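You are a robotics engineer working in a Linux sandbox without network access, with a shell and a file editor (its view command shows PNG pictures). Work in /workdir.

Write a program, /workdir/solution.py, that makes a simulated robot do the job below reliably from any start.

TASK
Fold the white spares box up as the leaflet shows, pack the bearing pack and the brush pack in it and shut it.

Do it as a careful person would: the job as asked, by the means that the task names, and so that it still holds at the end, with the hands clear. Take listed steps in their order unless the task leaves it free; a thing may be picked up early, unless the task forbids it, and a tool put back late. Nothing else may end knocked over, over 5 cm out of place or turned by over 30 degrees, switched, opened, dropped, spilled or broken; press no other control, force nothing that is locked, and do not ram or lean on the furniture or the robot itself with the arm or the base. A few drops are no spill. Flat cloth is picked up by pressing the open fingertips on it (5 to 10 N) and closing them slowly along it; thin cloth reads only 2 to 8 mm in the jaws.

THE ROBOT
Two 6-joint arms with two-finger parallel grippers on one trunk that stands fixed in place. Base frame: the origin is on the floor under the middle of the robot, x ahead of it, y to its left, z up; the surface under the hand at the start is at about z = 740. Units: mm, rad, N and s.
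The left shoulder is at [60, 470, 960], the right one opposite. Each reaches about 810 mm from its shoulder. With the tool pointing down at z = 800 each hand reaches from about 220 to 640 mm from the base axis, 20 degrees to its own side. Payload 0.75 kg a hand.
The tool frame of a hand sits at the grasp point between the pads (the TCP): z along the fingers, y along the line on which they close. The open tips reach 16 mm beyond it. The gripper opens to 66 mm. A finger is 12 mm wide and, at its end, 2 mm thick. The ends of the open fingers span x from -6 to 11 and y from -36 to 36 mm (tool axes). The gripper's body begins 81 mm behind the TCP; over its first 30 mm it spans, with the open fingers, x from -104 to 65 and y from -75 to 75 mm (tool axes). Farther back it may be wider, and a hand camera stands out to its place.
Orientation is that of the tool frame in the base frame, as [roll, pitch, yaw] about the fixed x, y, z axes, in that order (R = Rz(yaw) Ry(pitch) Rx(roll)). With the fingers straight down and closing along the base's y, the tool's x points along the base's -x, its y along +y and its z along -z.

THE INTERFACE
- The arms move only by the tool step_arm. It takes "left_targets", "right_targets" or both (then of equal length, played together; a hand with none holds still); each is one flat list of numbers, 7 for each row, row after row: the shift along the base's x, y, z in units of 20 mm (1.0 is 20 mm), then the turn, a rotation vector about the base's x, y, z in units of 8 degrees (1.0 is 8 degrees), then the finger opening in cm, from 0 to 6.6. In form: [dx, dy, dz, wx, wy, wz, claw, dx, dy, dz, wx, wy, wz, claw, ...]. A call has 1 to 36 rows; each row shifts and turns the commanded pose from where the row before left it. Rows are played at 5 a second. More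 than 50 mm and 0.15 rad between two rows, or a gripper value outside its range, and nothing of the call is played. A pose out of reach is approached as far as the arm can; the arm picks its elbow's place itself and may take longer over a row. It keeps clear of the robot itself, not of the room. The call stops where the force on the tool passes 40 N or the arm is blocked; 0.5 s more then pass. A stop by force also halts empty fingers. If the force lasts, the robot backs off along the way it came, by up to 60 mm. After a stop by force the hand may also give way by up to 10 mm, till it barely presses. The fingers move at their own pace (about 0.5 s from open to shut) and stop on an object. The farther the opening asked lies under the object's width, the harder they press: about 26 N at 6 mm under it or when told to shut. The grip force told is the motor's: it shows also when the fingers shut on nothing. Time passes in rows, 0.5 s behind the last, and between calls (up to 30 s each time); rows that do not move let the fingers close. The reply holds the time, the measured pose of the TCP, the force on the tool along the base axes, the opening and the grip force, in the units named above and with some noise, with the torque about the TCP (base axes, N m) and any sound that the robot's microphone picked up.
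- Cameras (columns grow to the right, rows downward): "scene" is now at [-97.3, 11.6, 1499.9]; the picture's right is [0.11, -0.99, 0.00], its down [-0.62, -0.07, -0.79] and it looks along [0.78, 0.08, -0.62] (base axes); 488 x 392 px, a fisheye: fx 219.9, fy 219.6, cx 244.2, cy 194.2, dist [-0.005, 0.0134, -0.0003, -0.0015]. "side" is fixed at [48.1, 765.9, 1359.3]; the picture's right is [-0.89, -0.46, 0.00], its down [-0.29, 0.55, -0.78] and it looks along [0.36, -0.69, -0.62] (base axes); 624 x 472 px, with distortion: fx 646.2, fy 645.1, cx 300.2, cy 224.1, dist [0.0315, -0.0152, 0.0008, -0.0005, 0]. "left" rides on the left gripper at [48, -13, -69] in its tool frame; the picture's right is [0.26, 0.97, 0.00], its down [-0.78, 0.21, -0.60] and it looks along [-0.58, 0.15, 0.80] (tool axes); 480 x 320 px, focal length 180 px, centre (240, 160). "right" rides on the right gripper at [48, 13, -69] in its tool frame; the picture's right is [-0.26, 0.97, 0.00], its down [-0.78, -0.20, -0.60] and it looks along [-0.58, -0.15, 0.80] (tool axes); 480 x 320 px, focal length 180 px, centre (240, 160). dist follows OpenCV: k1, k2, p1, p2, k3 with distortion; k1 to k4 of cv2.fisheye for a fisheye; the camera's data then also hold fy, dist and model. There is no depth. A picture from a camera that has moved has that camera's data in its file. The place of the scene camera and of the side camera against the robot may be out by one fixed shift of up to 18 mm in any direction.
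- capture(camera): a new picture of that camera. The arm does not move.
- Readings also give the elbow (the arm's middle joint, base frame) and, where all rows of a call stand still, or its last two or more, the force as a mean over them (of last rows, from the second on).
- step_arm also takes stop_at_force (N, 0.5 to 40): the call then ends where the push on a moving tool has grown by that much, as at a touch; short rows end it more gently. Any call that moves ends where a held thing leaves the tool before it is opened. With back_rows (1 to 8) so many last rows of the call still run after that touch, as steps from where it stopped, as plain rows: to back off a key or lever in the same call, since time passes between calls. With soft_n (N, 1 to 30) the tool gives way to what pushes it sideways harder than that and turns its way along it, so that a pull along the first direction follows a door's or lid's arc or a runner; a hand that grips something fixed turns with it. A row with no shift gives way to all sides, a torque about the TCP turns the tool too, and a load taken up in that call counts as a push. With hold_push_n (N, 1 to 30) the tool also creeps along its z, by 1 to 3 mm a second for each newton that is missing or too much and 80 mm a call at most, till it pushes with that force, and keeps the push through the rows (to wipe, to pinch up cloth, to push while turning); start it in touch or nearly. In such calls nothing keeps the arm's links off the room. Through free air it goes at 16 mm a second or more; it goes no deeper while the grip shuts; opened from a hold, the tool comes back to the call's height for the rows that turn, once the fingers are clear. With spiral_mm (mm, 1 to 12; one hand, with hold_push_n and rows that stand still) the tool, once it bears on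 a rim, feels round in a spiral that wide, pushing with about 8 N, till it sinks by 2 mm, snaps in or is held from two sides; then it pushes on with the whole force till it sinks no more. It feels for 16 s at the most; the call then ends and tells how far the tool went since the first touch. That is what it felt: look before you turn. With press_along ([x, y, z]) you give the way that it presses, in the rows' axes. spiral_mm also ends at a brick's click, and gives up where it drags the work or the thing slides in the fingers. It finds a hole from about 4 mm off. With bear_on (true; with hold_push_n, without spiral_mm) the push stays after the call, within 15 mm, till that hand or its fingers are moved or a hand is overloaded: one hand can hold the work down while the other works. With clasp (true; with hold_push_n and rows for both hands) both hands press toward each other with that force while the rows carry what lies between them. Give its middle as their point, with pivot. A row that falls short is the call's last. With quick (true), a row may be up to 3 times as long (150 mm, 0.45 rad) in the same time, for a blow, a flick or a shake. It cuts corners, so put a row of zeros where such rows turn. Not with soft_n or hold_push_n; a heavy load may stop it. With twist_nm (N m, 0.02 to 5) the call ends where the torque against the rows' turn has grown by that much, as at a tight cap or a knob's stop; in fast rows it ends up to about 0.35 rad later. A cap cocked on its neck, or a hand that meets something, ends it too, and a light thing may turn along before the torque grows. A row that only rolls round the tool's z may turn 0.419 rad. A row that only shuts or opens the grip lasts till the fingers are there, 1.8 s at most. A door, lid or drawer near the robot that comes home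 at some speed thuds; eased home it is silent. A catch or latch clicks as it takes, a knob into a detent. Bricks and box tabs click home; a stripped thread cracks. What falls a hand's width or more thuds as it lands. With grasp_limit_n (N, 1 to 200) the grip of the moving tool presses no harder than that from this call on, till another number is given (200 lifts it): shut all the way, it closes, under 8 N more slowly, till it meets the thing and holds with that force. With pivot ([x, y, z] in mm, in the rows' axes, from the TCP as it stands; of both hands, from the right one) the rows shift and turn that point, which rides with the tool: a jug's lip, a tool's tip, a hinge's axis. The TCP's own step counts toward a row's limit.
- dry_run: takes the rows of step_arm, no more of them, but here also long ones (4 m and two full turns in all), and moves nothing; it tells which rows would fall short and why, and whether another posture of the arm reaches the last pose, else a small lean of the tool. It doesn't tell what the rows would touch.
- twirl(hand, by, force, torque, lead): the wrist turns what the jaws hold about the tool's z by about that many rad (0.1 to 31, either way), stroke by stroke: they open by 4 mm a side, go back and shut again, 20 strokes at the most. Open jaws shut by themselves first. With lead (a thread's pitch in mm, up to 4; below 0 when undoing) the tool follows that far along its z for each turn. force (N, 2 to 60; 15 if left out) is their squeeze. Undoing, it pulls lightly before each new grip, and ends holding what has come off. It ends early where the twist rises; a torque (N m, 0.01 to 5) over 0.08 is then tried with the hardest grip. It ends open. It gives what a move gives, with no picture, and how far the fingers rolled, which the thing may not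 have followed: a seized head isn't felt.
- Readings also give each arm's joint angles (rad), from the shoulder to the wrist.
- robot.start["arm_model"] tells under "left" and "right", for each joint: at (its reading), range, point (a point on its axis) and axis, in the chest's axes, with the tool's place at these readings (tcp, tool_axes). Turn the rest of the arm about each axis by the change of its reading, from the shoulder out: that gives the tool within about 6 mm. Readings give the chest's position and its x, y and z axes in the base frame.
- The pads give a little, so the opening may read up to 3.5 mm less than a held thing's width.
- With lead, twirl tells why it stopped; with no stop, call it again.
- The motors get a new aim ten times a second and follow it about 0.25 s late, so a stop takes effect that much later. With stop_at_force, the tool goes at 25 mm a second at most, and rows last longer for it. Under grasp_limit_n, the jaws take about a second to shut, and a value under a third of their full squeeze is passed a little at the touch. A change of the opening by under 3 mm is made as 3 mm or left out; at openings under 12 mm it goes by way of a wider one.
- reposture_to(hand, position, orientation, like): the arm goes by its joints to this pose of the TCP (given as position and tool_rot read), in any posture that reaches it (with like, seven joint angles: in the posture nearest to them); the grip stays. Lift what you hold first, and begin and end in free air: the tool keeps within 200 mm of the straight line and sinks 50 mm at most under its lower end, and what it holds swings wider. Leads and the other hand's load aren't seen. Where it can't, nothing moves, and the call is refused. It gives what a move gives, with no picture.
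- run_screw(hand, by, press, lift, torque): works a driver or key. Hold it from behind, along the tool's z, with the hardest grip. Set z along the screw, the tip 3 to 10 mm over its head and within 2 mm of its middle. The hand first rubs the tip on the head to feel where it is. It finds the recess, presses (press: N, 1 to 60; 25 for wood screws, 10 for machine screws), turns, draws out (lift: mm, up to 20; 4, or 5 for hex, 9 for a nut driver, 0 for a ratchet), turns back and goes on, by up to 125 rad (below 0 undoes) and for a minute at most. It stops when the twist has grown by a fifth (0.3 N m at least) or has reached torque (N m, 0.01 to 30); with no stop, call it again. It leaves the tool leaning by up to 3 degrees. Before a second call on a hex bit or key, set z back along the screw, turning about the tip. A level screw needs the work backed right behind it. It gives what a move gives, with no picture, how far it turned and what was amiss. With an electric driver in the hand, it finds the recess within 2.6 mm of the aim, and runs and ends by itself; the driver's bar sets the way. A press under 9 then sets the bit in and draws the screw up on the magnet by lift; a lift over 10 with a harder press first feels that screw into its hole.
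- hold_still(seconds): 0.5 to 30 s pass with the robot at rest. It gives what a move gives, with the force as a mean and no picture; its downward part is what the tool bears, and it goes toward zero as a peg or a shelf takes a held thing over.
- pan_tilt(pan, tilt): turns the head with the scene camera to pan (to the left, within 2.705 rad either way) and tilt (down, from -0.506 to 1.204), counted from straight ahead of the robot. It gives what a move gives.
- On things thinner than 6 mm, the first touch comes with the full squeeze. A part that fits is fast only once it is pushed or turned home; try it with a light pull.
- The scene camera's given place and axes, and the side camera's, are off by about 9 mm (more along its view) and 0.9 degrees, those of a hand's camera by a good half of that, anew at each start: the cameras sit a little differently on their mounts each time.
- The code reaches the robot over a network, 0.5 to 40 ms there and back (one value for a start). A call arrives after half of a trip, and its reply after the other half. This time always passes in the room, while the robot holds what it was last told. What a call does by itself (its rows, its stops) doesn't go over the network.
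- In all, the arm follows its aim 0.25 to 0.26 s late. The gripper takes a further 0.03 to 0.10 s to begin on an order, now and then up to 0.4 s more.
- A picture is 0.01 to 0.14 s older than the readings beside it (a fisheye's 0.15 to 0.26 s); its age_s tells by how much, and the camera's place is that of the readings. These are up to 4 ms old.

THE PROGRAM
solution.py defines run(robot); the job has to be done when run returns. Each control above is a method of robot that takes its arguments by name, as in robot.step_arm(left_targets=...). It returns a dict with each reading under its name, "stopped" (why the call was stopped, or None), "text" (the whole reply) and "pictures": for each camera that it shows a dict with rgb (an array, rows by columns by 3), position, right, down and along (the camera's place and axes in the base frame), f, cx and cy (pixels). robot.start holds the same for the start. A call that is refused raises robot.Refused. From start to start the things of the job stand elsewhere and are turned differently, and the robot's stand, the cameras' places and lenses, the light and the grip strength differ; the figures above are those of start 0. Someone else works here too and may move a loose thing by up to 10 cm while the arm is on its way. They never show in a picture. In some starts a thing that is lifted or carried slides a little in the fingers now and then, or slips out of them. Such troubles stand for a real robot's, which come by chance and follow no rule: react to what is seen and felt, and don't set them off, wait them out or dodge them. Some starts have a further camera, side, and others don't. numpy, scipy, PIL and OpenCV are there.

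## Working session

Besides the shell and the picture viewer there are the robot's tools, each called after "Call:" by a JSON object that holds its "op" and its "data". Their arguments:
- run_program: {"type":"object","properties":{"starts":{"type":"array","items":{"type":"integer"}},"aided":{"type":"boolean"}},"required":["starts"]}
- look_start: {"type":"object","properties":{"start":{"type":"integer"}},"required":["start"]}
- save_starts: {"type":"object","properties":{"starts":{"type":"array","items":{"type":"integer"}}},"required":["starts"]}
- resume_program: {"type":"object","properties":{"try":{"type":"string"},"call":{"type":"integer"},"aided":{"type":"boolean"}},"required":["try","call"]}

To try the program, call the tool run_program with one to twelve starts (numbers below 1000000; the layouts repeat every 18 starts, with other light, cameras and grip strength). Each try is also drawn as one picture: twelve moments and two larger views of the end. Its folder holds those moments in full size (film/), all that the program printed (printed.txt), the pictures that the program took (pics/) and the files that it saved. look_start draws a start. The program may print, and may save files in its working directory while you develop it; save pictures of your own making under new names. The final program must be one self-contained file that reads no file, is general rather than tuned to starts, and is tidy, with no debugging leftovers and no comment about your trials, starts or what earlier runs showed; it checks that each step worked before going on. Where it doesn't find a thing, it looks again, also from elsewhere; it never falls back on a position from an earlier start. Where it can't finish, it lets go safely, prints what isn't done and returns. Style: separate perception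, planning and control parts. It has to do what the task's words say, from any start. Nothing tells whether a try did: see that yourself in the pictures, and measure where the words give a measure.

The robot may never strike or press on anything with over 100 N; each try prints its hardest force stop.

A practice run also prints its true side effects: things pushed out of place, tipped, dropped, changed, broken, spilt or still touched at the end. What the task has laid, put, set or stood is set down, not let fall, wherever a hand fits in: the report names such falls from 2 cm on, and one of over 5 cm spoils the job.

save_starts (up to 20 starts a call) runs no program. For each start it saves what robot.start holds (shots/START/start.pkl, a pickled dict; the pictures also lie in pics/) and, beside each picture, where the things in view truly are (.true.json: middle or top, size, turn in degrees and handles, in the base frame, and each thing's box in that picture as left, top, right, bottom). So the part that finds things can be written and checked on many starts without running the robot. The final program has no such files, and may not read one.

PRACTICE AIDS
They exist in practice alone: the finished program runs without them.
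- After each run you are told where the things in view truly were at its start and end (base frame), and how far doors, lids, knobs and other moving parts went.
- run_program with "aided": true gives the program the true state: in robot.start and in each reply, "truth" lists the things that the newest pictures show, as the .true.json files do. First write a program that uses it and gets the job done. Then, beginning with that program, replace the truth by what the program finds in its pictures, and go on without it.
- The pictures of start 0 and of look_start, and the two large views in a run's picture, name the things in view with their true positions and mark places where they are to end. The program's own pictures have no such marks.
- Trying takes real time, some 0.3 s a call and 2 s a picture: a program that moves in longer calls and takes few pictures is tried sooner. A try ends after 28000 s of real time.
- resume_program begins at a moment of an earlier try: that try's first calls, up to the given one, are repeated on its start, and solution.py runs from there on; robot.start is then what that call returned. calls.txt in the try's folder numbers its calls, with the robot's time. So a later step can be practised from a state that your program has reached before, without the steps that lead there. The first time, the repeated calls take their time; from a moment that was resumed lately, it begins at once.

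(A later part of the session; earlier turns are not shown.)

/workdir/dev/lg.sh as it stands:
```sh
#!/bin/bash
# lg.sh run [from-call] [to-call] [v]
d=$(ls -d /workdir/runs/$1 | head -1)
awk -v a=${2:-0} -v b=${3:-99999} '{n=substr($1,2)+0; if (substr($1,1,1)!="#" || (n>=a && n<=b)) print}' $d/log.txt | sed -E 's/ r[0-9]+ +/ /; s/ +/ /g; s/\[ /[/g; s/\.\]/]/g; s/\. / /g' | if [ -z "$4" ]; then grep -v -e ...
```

View /workdir/tmp/m.png

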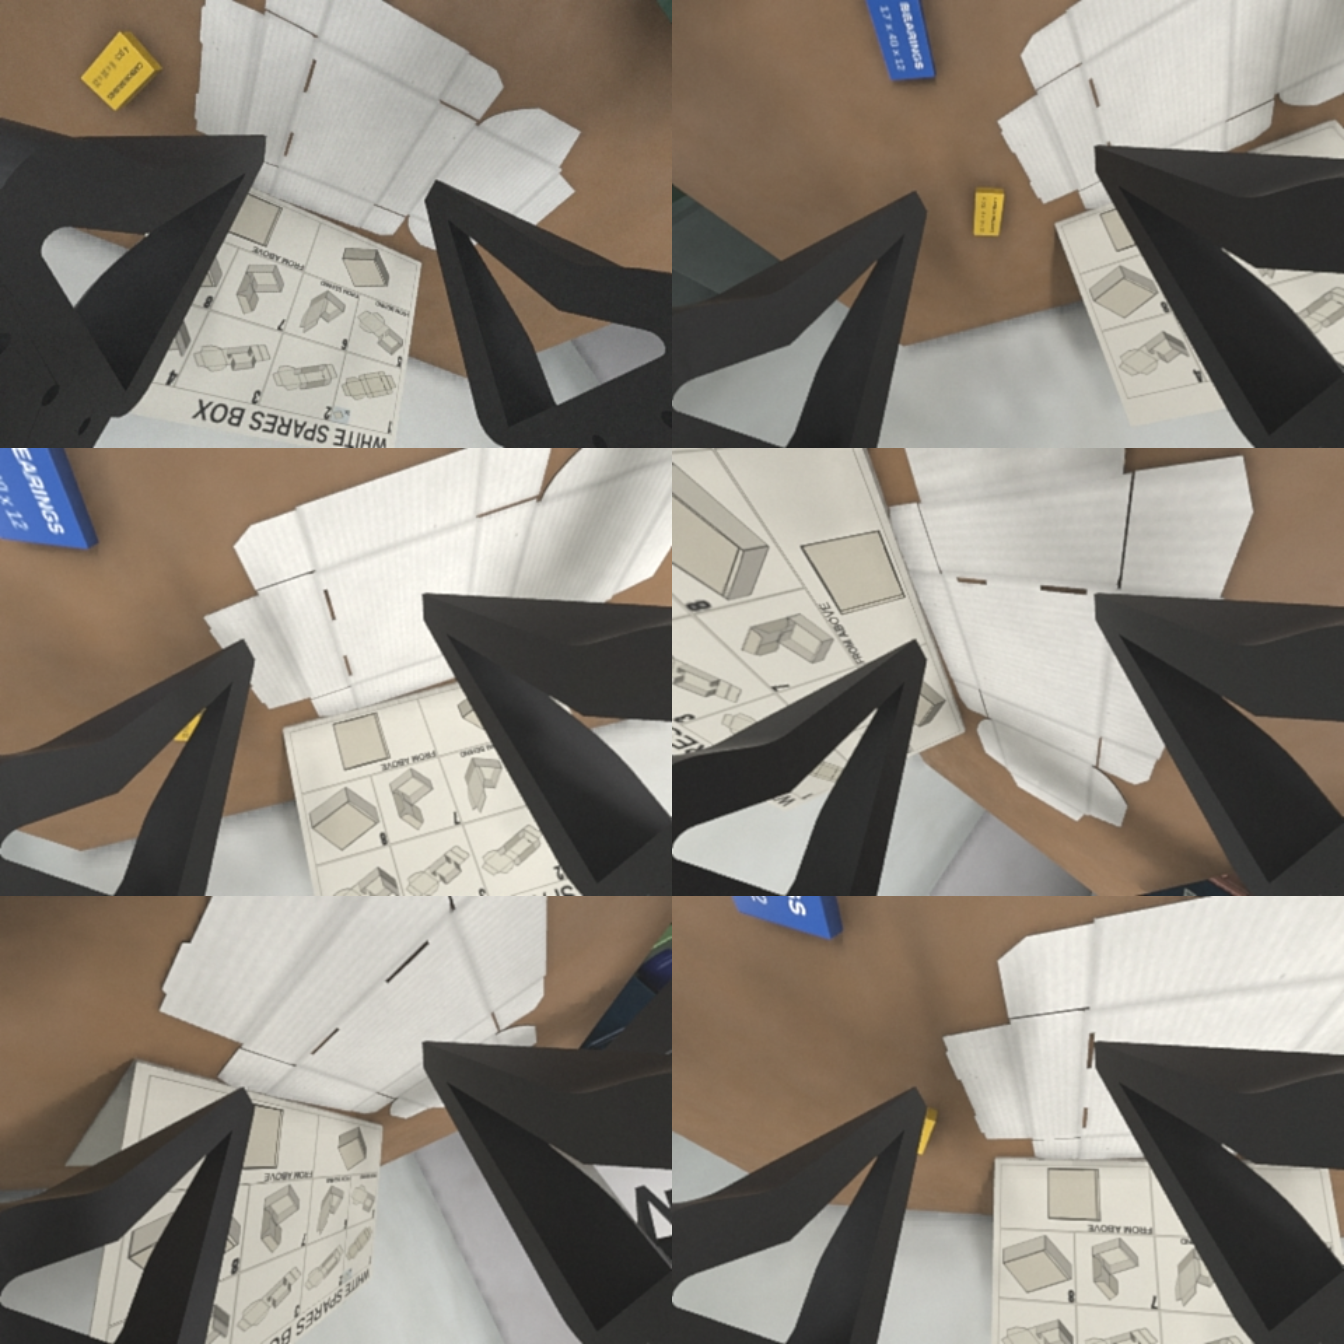

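```bash
cd /workdir && cat src/d_planning.py
```

```text
# ------------------------------------------------------------------------------------------------
# Planning: manoeuvres, as lists of moves in the frame of the thing that is worked on
# ------------------------------------------------------------------------------------------------

DOWN = np.diag([-1.0, 1.0, -1.0])
RESTS = {"left": Waypoint(make_pose(DOWN, (300, 400, 1000)), push=np.zeros(3), by_joints=True, fixed=True),
         "right": Waypoint(make_pose(DOWN, (300, -400, 1000)), push=np.zeros(3), by_joints=True, fixed=True)}
CREASE_KEEPS = 0.595      # the share of a held fold that stays after the card has sprung back
CREASE_SECONDS = 8.0
FIRM, GENTLE = 200.0, 9.0
LOW_CARRY, HIGH_CARRY = 30.0, 75.0


class Move:
    """Waypoints for one hand or both, how to play them, and what has to hold after them."""

    free = False         # nothing is touched
    squeeze = None       # the limit of the grip
    sliding = False      # the jaws slide along what they touch, so they may lose it
    when = None          # a test of the hands' readings; the move is left out if it fails
    exact = False        # the goal is insisted on
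    trim = False         # the push is corrected by its reading
    wait = 0.0           # seconds to stay
    width = None         # the range that the opening has to be in
    lag = None           # how far the fingertips may fall short
    confirm = False      # the hand's camera checks that the box is still in its place

    def __init__(self, paths, **terms):
        self.paths = {side: path if isinstance(path, list) else [path] for side, path in paths.items()}
        vars(self).update(terms)


def by(side, path, **terms):
    return Move({side: path}, **terms)


def aim(tip, along, across, offset=0.0, flip=1, **terms):
    """The waypoint that has tip at offset from the middle between the fingertips, toward across."""
    pose = tip_pose(tip, along, np.multiply(across, flip, dtype=float))
    return Waypoint(pose @ make_pose(position=(0, -offset * flip, 0)), **terms)


def shifted(point, shift, **terms):
    return Waypoint(make_pose(point.pose[:3, :3], point.pose[:3, 3] + shift), **terms)


def slanted(toward, angle_deg):
    """The direction that is turned from straight down toward a level one."""
    angle = np.radians(angle_deg)
    return np.sin(angle) * np.asarray(toward, float) - np.cos(angle) * Z


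def approach(side, goal, grip, heights, way=Z, confirm=True):
    """Comes to the first height over a waypoint from anywhere, then sinks in stages."""
    hover = by(side, shifted(goal, way * heights[0], grip=grip, by_joints=True), free=True, confirm=confirm)
    return [hover] + [by(side, shifted(goal, way * height), free=True, lag=9) for height in heights[1:]]


def press_down(side, point, force):
    return [by(side, [point, Waypoint(push=-force / 2 * Z)], lag=9, trim=True),
            by(side, Waypoint(push=-force * Z, rows=2), trim=True)]


def leave(side, point, height=90.0, way=Z):
    return [by(side, [Waypoint(push=np.zeros(3)), shifted(point, way * height)], free=True)]


def pinch(side, width=None, squeeze=FIRM):
    return [by(side, [Waypoint(grip=0), Waypoint(rows=3)], squeeze=squeeze, width=width)]


def rest(side):
    return [by(side, RESTS[side], free=True)]


def other(side):
    return SIDES[1 - SIDES.index(side)]


def pinned(side, spot, along, across, work):
    """The work, done by one hand while the other presses the box onto the table."""
    tip = aim([*spot, 5], along, across)
    return (approach(side, tip, 0, (95, 17, 5)) + press_down(side, tip, 16)
            + work + rest(other(side)) + leave(side, tip))


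class Flap:
    """A flap that is folded up from the table: the hand for it, the place on its crease, and how far it may go."""

    def __init__(self, name, side, shift, lean_deg=0.0, pin=None, limit_deg=168.0):
        panel = PANELS[name]
        self.name, self.side, self.lean_deg, self.pin, self.limit_deg = name, side, lean_deg, pin, limit_deg
        self.depth, self.inward = panel.depth, -panel.outward
        self.origin = panel.hinge * [1, 1, 0] + Y * shift

    def place(self, inward, height):
        return self.origin + inward * self.inward + height * Z


FLOOR_PIN = ("right", (0, -65), (0.1, 0.8, -1), Y)
LID_PIN = ("right", (0, 150), (0, 0.6, -1), X)
FLAPS = {flap.name: flap for flap in (
    Flap("left side", "left", 58, 15, FLOOR_PIN, 150), Flap("right side", "left", 58, 22, FLOOR_PIN, 150),
    Flap("inner wall", "right", 0), Flap("lid flap", "left", 0, 20, LID_PIN),
    Flap("left lid wing", "left", 26, 15, LID_PIN), Flap("right lid wing", "left", 26, 15, LID_PIN))}


def lift_flap(flap, flip, tilt_deg, top_deg):
    """Presses beside the crease with one finger, nips the flap's edge with the other and tilts it up."""
    side, span = flap.side, min(66.0, flap.depth + 10)

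    def nip(angle_deg, width, **terms):
        along = slanted(-flap.inward, angle_deg)
        return aim(flap.place(6.5, 4.5), along, flap.inward, width / 2, flip, **terms)

    level = nip(tilt_deg, span, rows=2)
    return approach(side, level, span, (80, 20, 7)) + press_down(side, level, 18) + [
        by(side, [nip(tilt_deg, span - 4, grip=span - 14, drag=-Z), Waypoint(rows=3)], squeeze=GENTLE),
        by(side, nip(tilt_deg + 4, span - 4, rows=8)),
        by(side, nip(top_deg, span - 4 - top_deg / 10, rows=10), wait=3),
        by(side, [nip(top_deg - 10, 66, grip=66, rows=4), nip(0, 66, rows=5)])] + leave(side, nip(0, 66))


def fold_flap(flap, flip, now_deg, top_deg):
    """Pushes a lifted flap over with the outer finger and keeps it there till the crease has set."""
    def behind(angle_deg, bias=3.0):
        cos, sin = np.cos(np.radians(angle_deg)), np.sin(np.radians(angle_deg))
        if angle_deg <= 90:
            inward, height = (bias - flap.depth) * cos - 1.5 * sin, max(flap.depth * sin - 17, 1)
        else:
            inward, height = (17 - flap.depth) * cos - 1.5 * sin, (flap.depth - 17) * sin - 1.5 * cos
        return aim(flap.place(inward, height + 3.5), slanted(-Y, flap.lean_deg), flap.inward, -33, flip, speed=8)

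    def arc(first, last, bias=3.0):
        return [behind(angle, bias) for angle in np.linspace(first, last, int(abs(last - first) / 8) + 2)]

    side, first = flap.side, min(max(now_deg - 8, 20), 75)
    back = arc(top_deg, min(CREASE_KEEPS * top_deg - 12, 75), -6)
    return pinned(*flap.pin, approach(side, shifted(behind(first), 4 * Z - 13 * flap.inward), 66, (85, 0)) + [
        by(side, arc(first, top_deg), exact=True, wait=CREASE_SECONDS), by(side, back)] + leave(side, back[-1]))


def on_panel(name, angles, spot, along, flip, **terms):
    """The waypoint that pinches a panel at a spot of the flat blank, with the fingers along it."""
    pose = panel_poses(angles)[name] @ tip_pose([*spot, BOARD / 2], [*along, 0], Z * flip)
    return Waypoint(pose, **terms)


def turn_ear(name, flip, now_deg, top_deg):
    """Takes an ear from above and turns it into the box, far enough for it to stay square."""
    panel = PANELS[name]
    out, end = np.sign(panel.hinge[:2])
    side = "left" if end > 0 else "right"

    def held(angle_deg, **terms):
        return on_panel(name, {panel.parent: 87, name: angle_deg}, (115 * out, 118.3 * end), (-out, 0), flip, **terms)

    def arc(first, last):
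        return [held(angle) for angle in np.linspace(first, last, int(abs(last - first) / 7) + 2)[1:]]

    square = CREASE_KEEPS * top_deg + 3
    work = approach(side, held(now_deg), 36, (80, 0)) + pinch(side, (0.5, 6)) + [
        by(side, arc(now_deg, top_deg), exact=False, wait=CREASE_SECONDS, width=(0.5, 6)),
        by(side, arc(top_deg, square)), by(side, Waypoint(grip=24, rows=3))] + leave(side, held(square), 75)
    return pinned(other(side), (0, -112 * end), (0.1, 0.5 * end, -1), Y, work)


ROLL_X = 42.0


def across_front(y, z, tilt_deg, offset, **terms):
    """A waypoint of the hand that works on the front wall; it leans forward by the tilt."""
    return aim((ROLL_X, y, z), slanted(Y, tilt_deg), Y, offset, **terms)


def raise_front_wall():
    """Slips the outer finger under the lifted inner wall and brings the front wall upright."""
    def outer(y, z, tilt_deg):
        return across_front(y, z + 1.5, tilt_deg, -33, speed=8)

    push = [outer(-165, 5, 45), outer(-150, 12, 45), outer(-138, 22, 45), outer(-122, 36, 42),
            outer(-102, 44, 38), outer(-84, 45, 33)]
    return approach("right", outer(-213, 6, 45), 66, (85, 24, 4)) + [
        by("right", outer(-200, 6, 45), free=True), by("right", push, wait=5),
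        by("right", [outer(-102, 44, 33), outer(-130, 45, 33)]), by("right", outer(-175, 115, 33), free=True)]


def roll_inner_wall(now):
    """One finger strokes the inner wall over the ears and down while the other backs the front wall."""
    def stroke(front, top, inner, out, high, push=(0, 0)):
        poses = panel_poses({"front wall": max(front, now["front wall"] - 5), "wall top": max(top, now["wall top"]),
                             "inner wall": max(inner, min(now["inner wall"] - 5, 95))})
        stroking = apply(poses["inner wall"], [0, -143.4 - out, -1.5])[1:]
        span = stroking - apply(poses["front wall"], [0, -81.6 - high, -1])[1:]
        tilt_deg, width = min(np.degrees(np.arctan2(span[1], span[0])), 60), np.linalg.norm(span)
        return across_front(*stroking, tilt_deg, width / 2, grip=width, speed=5, push=np.array([0, *push], float))

    first = stroke(0, 0, 0, 34, 48)
    strokes = [
        [first, stroke(68, 3, 28, 38, 48), stroke(84, 8, 38, 42, 48), stroke(85, 12, 60, 44, 45)],
        [stroke(85, 13, 80, 45, 42), stroke(86, 14, 95, 46, 38, (0, -3))],
        [stroke(86, 15, 110, 46, 34, (-2, -7)), stroke(85, 20, 120, 46, 30, (-3, -10))],
        [stroke(83, 32, 122, 46, 26, (0, -9)), Waypoint(rows=8)],
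        across_front(-64, 28, 0, 13, grip=26, push=-4 * Z, speed=5),
        across_front(-68, 28, 0, 9, grip=18, push=np.zeros(3), speed=5)]
    both_walls = [across_front(-78.2, 26, 0, 0, grip=0, rows=3), Waypoint(rows=6)]
    unjam = [across_front(-75, 14, -8, 0, grip=28, speed=6), Waypoint(grip=0), Waypoint(rows=6),
             across_front(-77, 14, 10, 0, rows=10), Waypoint(rows=3)]
    return (approach("right", first, first.grip, (60, 12), unit(Z / 2 - Y), confirm=False)
            + [by("right", path, sliding=True) for path in strokes]
            + [by("right", both_walls, sliding=True, squeeze=GENTLE)]
            + [by("right", unjam, sliding=True, when=lambda hands: hands["right"].width > 17)] * 3
            + [by("right", both_walls, sliding=True, width=(7.5, 17), lag=18)])


def press_tabs():
    """Presses on the wall's top, while the right hand holds the walls together, till the tabs click."""
    def unlocked(side, path, **terms):
        return by(side, path, when=lambda hands: not hands.clicked, **terms)

    def squeezed(limit):
        return unlocked("right", Waypoint(grip=0, rows=6), squeeze=limit, sliding=True)

    along = slanted(turn(-Z * 0.26) @ X, 28)
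    aside = by("left", aim((-110, 30, 130), along, X, grip=0, by_joints=True), free=True)
    beside = by("left", aim((-68, -45, 88), along, X), free=True)
    moves = [aside, beside]
    for y in (-77.5, -74.5, -80.5):
        top = aim((-55, y, 62), along, X)
        moves += [unlocked("left", shifted(top, -along * 18, push=np.zeros(3)), free=True), squeezed(GENTLE),
                  unlocked("left", shifted(top, -along * 8), free=True)]
        moves += [unlocked("left", [shifted(top, along * force / 6, push=-force * Z, rows=3), Waypoint(rows=3)])
                  for force in (10, 17, 23)]
        moves += [squeezed(FIRM), squeezed(GENTLE), unlocked("right", Waypoint(grip=12.5), wait=2)]
    moves += [by("left", Waypoint(push=-17 * Z, rows=2)), by("right", Waypoint(grip=30, rows=3)),
              by("left", Waypoint(push=-22 * Z, rows=2), wait=4)]
    return moves + leave("left", aim((-55, -75, 62), along, X), 16, -along) + [beside, aside] + rest("left")


def close_front(now):
    """Raises the front wall, rolls the inner wall over and presses its tabs into the floor."""
    along = slanted(-Y, 25)
    clamp, loose = (aim((x, 25, 28), along, X) for x in (-81.5, -85.5))
    moves = approach("left", loose, 45, (90, 35, 0), -along) + [
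        by("left", [clamp.changed(grip=0), Waypoint(rows=3)], squeeze=FIRM, width=(0.5, 6)),
        by("left", Waypoint(push=-12 * Z, rows=2))]
    if now["front wall"] < 32:
        moves += raise_front_wall()
        now = {**now, "front wall": 43}
    moves += roll_inner_wall(now)
    moves += [by("left", [Waypoint(push=np.zeros(3)), Waypoint(grip=30, rows=3)])] + leave("left", clamp, 80)
    return moves + press_tabs() + leave("right", across_front(-78.2, 24, 0, 0))


def from_behind(y, z, rise_deg, **terms):
    return aim((0, y, z), slanted(-Y, 90 - rise_deg), X, **terms)


def on_lid(wall_deg, lid_deg, out=138.0, **terms):
    """The shut left fingers against the lid's outside, this far out from its crease."""
    angles = {"back wall": wall_deg, "lid": lid_deg}
    pose = panel_poses(angles)["lid"]
    rise = np.interp(wall_deg + lid_deg, [33, 90, 130], [22, 40, 50])
    corner = 6 * np.sqrt(1 - (slanted(-Y, 90 - rise) @ pose[:3, 2]) ** 2)
    return from_behind(*apply(pose, (0, 136.5 + out, -corner))[1:], rise, **terms)


def behind_lid(wall_deg):
    """Brings the left fingers under a lid that slants up."""
    under = on_lid(max(wall_deg - 10, 13), 0)
    far = shifted(under, 55 * Y)
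    return [by("left", from_behind(*(tip_of(far.pose)[1:] + [15, 100]), 50, grip=0, by_joints=True), free=True),
            by("left", far, free=True), by("left", shifted(under, 0), free=True)]


def raise_back_wall(now):
    """Lifts the lid by its flap to break the back wall's crease, then stands the wall up from behind."""
    def held(wall_deg, flap_deg, out=0.0, pull=0.0, **terms):
        point = on_panel("lid flap", {"back wall": wall_deg, "lid flap": flap_deg}, (0, 312 + out), (0, -1), -1)
        return shifted(point, pull * slanted(Y, 90 + wall_deg), **terms)

    work, wall = [], now["back wall"]
    if wall < 17:
        first = min(now["lid flap"] - 3, 67)
        work += [by("left", held(wall, first, 70, grip=30, by_joints=True), free=True, confirm=True),
                 by("left", held(wall, first), free=True, lag=9)] + pinch("left", (0.5, 6))
        work += [by("left", [held(angle, first - angle / 5, pull=3) for angle in np.linspace(wall, 62, 11)[1:]], wait=6),
                 by("left", [held(angle, first - angle / 5, pull=1) for angle in np.linspace(56, 26, 5)]),
                 by("left", held(24, first - 3, grip=30, rows=3)), by("left", held(24, first - 3, 50), free=True)]
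        wall = 23
    up = [on_lid(angle, 8, 132, speed=15) for angle in np.linspace(wall - 3, 90, 10)] + [on_lid(90, 14)]
    down = [on_lid(angle, 0) for angle in (80, 65, 50, 34)]
    work += behind_lid(wall) + [by("left", up, wait=CREASE_SECONDS, lag=9), by("left", down),
                                by("left", [shifted(down[-1], 60 * Y), shifted(down[-1], 70 * Y + 110 * Z)], free=True)]
    return pinned("right", (0, 15), (0, 0.37, -1), X, work)


def shut_lid(now):
    """One hand lowers the lid; the other keeps the box from sliding, then steers the flap in behind the front wall."""
    def at(y, z, **terms):
        return aim((0, y, z), (0, 1, -0.6), Z, **terms)

    def on_flap(flap_deg):
        pose = panel_poses({"back wall": 90, "lid": 61, "lid flap": flap_deg})["lid flap"]
        return at(*apply(pose, (0, 330, -1.5))[1:], speed=8)

    def lowered(lid_deg, **terms):
        return on_lid(90, lid_deg, 125, speed=8, **terms)

    wall = now["back wall"]
    moves = behind_lid(wall) + [
        by("right", at(-130, 130, grip=0, by_joints=True), free=True),
        by("right", at(-105, 48), free=True), by("right", at(-85.5, 44, speed=8), free=True),
        by("left", [on_lid(angle, 8, 130, speed=15) for angle in np.linspace(wall - 3, 90, 7)], lag=9),
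        by("left", [lowered(angle) for angle in (15, 28, 40, 46)], lag=7),
        by("left", [lowered(angle) for angle in (52, 57, 61)], lag=7, wait=3),
        by("right", [at(-125, 60), at(-130, 130)], free=True), by("right", on_flap(42), free=True),
        by("right", [on_flap(angle) for angle in (60, 75, 90, 105)])]
    moves += [Move({"left": lowered(angle), "right": at(y, z, speed=6)})
              for angle, y, z in ((67, -58, 78), (72, -55, 68), (75, -50, 67), (80, -58, 66))]
    moves += [by("right", [at(-95, 68), at(-130, 100)], free=True)] + rest("right")
    home = [lowered(85), lowered(90.5, push=-4 * Z), Waypoint(rows=3)]
    return moves + [by("left", home, wait=CREASE_SECONDS)] + leave("left", lowered(90))


def press_lid(side, flip):
    tip = aim((0, -50, 58), slanted(Y if side == "right" else -Y, 15), X, flip=flip)
    return approach(side, tip, 0, (90, 30)) + [
        by(side, [tip.changed(speed=5), Waypoint(push=-5 * Z, rows=3)], wait=CREASE_SECONDS)] + leave(side, tip)


def slide_blank(side, spot, flip, motion):
    """Presses on the flat blank with the open fingertips and drags it by a motion of its frame."""
    start = aim([*spot, 4.5], -Z, X, flip=flip)
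    end = Waypoint(motion @ start.pose, speed=8)
    way = end.pose[:3, 3] - start.pose[:3, 3] + 1e-3 * X
    end = end.changed(push=5 * unit(way) - 12 * Z, drag=unit(way) - Z / 2)
    return approach(side, start, 66, (80, 16, 5)) + press_down(side, start, 12) + [by(side, end)] + leave(side, end)


def carry_box(side, spot, flip, motion):
    """Takes the box by a side wall and draws it over the table by a motion of its frame."""
    held, loose = (aim((x, spot[1], 30), -Z, X, flip=flip) for x in (spot[0], spot[0] * 1.03))
    end = Waypoint(motion @ held.pose, speed=12)
    return approach(side, loose, 40, (80, 0)) + [
        by(side, [held.changed(grip=0), Waypoint(rows=3)], squeeze=FIRM, width=(0.5, 6)),
        by(side, shifted(end, Z, speed=12), width=(0.5, 6)), by(side, end.changed(grip=34, rows=3))] + leave(side, end, 80)


def over_pack(pose, hold, height, **terms):
    """The right hand over a pack. The hold is the tool's lean along the pack, and its flip."""
    lean_deg, flip = hold
    return aim(pose[:3, 3] + height * Z, slanted(pose[:3, 0], lean_deg), pose[:3, 1], flip=flip, **terms)


def hover_over(pose, hold):
    grasp = over_pack(pose, hold, 7)
    return [by("right", shifted(grasp, -133 * grasp.pose[:3, 2], grip=66, by_joints=True), free=True)]


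def holding(name):
    """The range of openings at which the jaws hold a pack."""
    return PACK_SIZES[name][1] - 5, PACK_SIZES[name][1] + 3


def set_pack(name, way, end, hold, height):
    """Carries a pack along a way, then to a height over its end, and sets it down there."""
    release = over_pack(end, hold, 6.5)
    return [by("right", way + [shifted(release, height * Z)], free=True, width=holding(name)),
            by("right", shifted(release, 20 * Z, speed=20), free=True, width=holding(name), lag=9),
            by("right", release.changed(speed=7)),
            by("right", Waypoint(grip=PACK_SIZES[name][1] + 7, rows=2))] + leave("right", release, 110)


def move_pack(name, start, end, hold, height):
    """Takes a pack by its long sides, carries it low, lifts it to a height near its end and sets it down."""
    grasp = over_pack(start, hold, 7)
    step = step_between(grasp.pose, over_pack(end, hold, 7).pose)
    near = Waypoint(nudged(grasp.pose, step * max(1 - 200 / np.linalg.norm(step[:3]), 0)))
    return (approach("right", grasp, 66, (133, 30, 0), -grasp.pose[:3, 2])[1:] + pinch("right", holding(name))
            + [by("right", shifted(grasp, LOW_CARRY * Z, speed=15), free=True, width=holding(name))]
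            + set_pack(name, [shifted(near, LOW_CARRY * Z), shifted(near, height * Z)], end, hold, height))


# ------------------------------------------------------------------------------------------------
# Planning: whether a manoeuvre can be done, where to do it, and where to look from
# ------------------------------------------------------------------------------------------------

STAND = np.array([[[-300, -700, 780], [190, 700, 830]],
                  *([shoulder - [60, 60, 130], shoulder + [60, 60, 60]] for shoulder in SHOULDERS.values())])
LONGEST_REACH = 596.0


class Planner:
    """Tries manoeuvres out on the model. A margin is in mm, or in hundredths of a rad for a joint."""

    def __init__(self, hands):
        self.hands, self.table = hands, None

    def joint_margin(self, side, q):
        reach = np.linalg.norm(arm_chain(side, q)[2][3] - SHOULDERS[side])
        return min(LONGEST_REACH - reach, 100 * np.minimum(q - JOINT_LOW, JOINT_HIGH - q).min() - 8, 100 * abs(q[4]) - 30)

    def hand(self, side, q, grip):
        """The tool's pose, the hand's blocks, points on them, and points along the forearm."""
        pose, _, joints = arm_chain(side, q + self.hands[side].calibration[:6])
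        blocks = hand_blocks(side, grip)
        forearm = joints[2] + np.linspace(0, 1, 12)[:, None] * (joints[3] - joints[2])
        return pose, blocks, apply(pose, block_points(blocks)).reshape(-1, 3), forearm

    def room_margin(self, hand):
        _, _, points, forearm = hand
        margins = [outside_blocks(STAND, points).min() - 10, outside_blocks(STAND, forearm).min() - 40]
        if self.table:
            margins.append(self.table.room_behind(points - 0.6 * (points[:, 2:] - TABLE_Z) * X) - 10)
        return min(margins)

    @staticmethod
    def gap_between(first, second):
        if np.linalg.norm(first[0][:3, 3] - second[0][:3, 3]) > 420:
            return np.inf
        gaps = []
        for (pose, blocks, _, _), (_, _, points, forearm) in ((first, second), (second, first)):
            gaps += [outside_blocks(blocks, apply(inverse(pose), points)).min(),
                     outside_blocks(blocks, apply(inverse(pose), forearm)).min() - 58]
        return min(gaps)

    def margin(self, moves, frame, enough=0.0):
        """The least margin of the moves, played from the rests; gives up once it is under enough."""
        state = {side: (self.hands[side].joints_for(RESTS[side].pose), 66.0) for side in SIDES}
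        least, stages = np.inf, []
        for move in moves:
            for side, path in move.paths.items():
                for point in path:
                    first, grip = state[side]
                    q = first if point.pose is None else self.hands[side].joints_for(
                        point.placed(frame).pose, None if point.by_joints else first)
                    if q is None or not point.by_joints and np.abs(q - first).max() > 2:
                        return -np.inf
                    least = min(least, self.joint_margin(side, q))
                    if point.push is not None and point.push[2] < -5 and self.table:
                        least = min(least, tip_of(tool_pose(side, q))[0] - self.table.near - 12)
                    if least < enough:
                        return least
                    for share in (0.15, 0.4, 0.7, 0.85, 1) if point.by_joints else (1,):
                        state[side] = (first + share * (q - first), grip if point.grip is None else point.grip)
                        stages.append((side, dict(state)))
        for side, state in stages:
            moving, still = (self.hand(name, *state[name]) for name in (side, other(side)))
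            least = min(least, self.room_margin(moving), self.gap_between(moving, still) - 4)
            if least < enough:
                break
        return least

    def choose(self, variants, frame, enough=0.0):
        """The first of these manoeuvres that has enough margin, or None."""
        return next((moves for moves in variants if self.margin(moves, frame, enough) >= enough), None)

    def pack_hold(self, name, start, ends, height):
        """The most upright way to hold a pack that reaches one of the ends, and that end."""
        for enough in (10.0, 0.0):
            for lean_deg, end, flip in itertools.product((0, 8, -8, 16, -16, 24, -24, 32, -32), ends, (1, -1)):
                hold, end = (lean_deg, flip), turned_like(end, start)
                moves = hover_over(start, hold) + move_pack(name, start, end, hold, height)
                if self.margin(moves, np.eye(4), enough) >= enough:
                    return hold, end
        raise Failure(f"the {name} is out of reach")

    def stands_well(self, box, needs, spare=0.0):
        """Whether the box is on the table with these points of it, and clear of what stands there."""
        support = apply(box.pose, [(*point, 0) for point in [(-55, -80), (-55, 80), *needs]])
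        return (support[:, 0].min() >= self.table.near + spare
                and self.table.room_behind(np.vstack(box.corners())) >= 10 + spare)

    def station(self, variants, box, wish, needs, yaws_deg):
        """The box's pose nearest to the wished place at which one of the manoeuvres goes with ease."""
        shifts = sorted(itertools.product(range(-30, 136, 15), range(-120, 121, 15), yaws_deg),
                        key=lambda s: s[0] ** 2 + s[1] ** 2 + (3 * (s[2] - yaws_deg[0])) ** 2)
        for enough in (8.0, 3.0):
            for x, y, yaw_deg in shifts:
                pose = flat_pose(wish[0] + x, wish[1] + y, np.radians(yaw_deg), box.pose[2, 3])
                if self.stands_well(Box(pose, box.angles), needs, enough) and self.choose(variants, pose, enough):
                    return pose
        return None

    def viewpoints(self, side, distances, leans_deg, rolls_deg, focus, swing_deg=0.0):
        """Tool poses whose camera has the focus in the middle of what the fingers leave free."""
        heading = np.arctan2(*(focus - SHOULDERS[side])[1::-1])
        sight = CAMERA_MOUNTS[side][:3, :3] @ unit([0, -85, 180])
        for distance, lean, roll in itertools.product(distances, leans_deg, rolls_deg):
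            rotation = (turn(Z * heading) @ turn(-Y * np.radians(lean)) @ turn(X * np.radians(swing_deg))
                        @ turn(Z * np.radians(roll)) @ DOWN)
            yield make_pose(rotation, focus - rotation @ (CAMERA_MOUNTS[side][:3, 3] + distance * sight))

    def good_viewpoints(self, choices, box, targets):
        """The safe ones of these (side, tool pose); first those that show most of the targets, and largest."""
        def worth(choice):
            side, pose = choice
            local = apply(inverse(pose @ CAMERA_MOUNTS[side]), targets)
            across, down = (local[:, :2] / np.maximum(local[:, 2:], 1) * 180).T
            free = (np.abs(across) < 230) & (down > -152) & (down < np.interp(np.abs(across), [70, 170], [-28, 5]))
            return (free / np.linalg.norm(local, axis=1) ** 0.5).sum()

        rim = box.rim_points()
        for side, pose in sorted(choices, key=worth, reverse=True):
            q = self.hands[side].joints_for(pose)
            if q is not None and self.joint_margin(side, q) > 5:
                hand = self.hand(side, q, 66)
                if self.room_margin(hand) > 20 and outside_blocks(hand[1], apply(inverse(pose), rim)).min() > 45 \
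                        and tip_of(pose)[2] > TABLE_Z + 65:
                    yield side, pose
```

```bash
cd /workdir && for s in 53 27 40 48; do echo "== $s"; bash dev/lg.sh 051_start$s 0 999 v | grep -e FAIL -e '!!' | cut -c1-260; done
```

```text
== 53
#375 t694 !! heard: click, click
#677 t1338 !! stopped in row 2 (right hand): the force on the tool passed its limit at 48 N (the readings are from after the stop); the commanded pose is now the measured one
#677 t1338 FAIL in carry_pack bearing pack 75.0 : a move was stopped
#719 t1427 !! stopped in row 1 (right hand): the held thing left the tool; the commanded pose is now the measured one
#719 t1427 FAIL in carry_pack brush pack 75.0 : a move was stopped
== 27
#42 t64 FAIL in carry_pack bearing pack 30.0 : the right hand doesn't hold what it should
#424 t754 !! heard: click, click
== 40
#363 t679 !! stopped in row 2 (right hand): the held thing left the tool; the commanded pose is now the measured one
#363 t679 FAIL in work : a move was stopped
#427 t856 !! heard: click, click
== 48
#396 t741 !! heard: click, click
```

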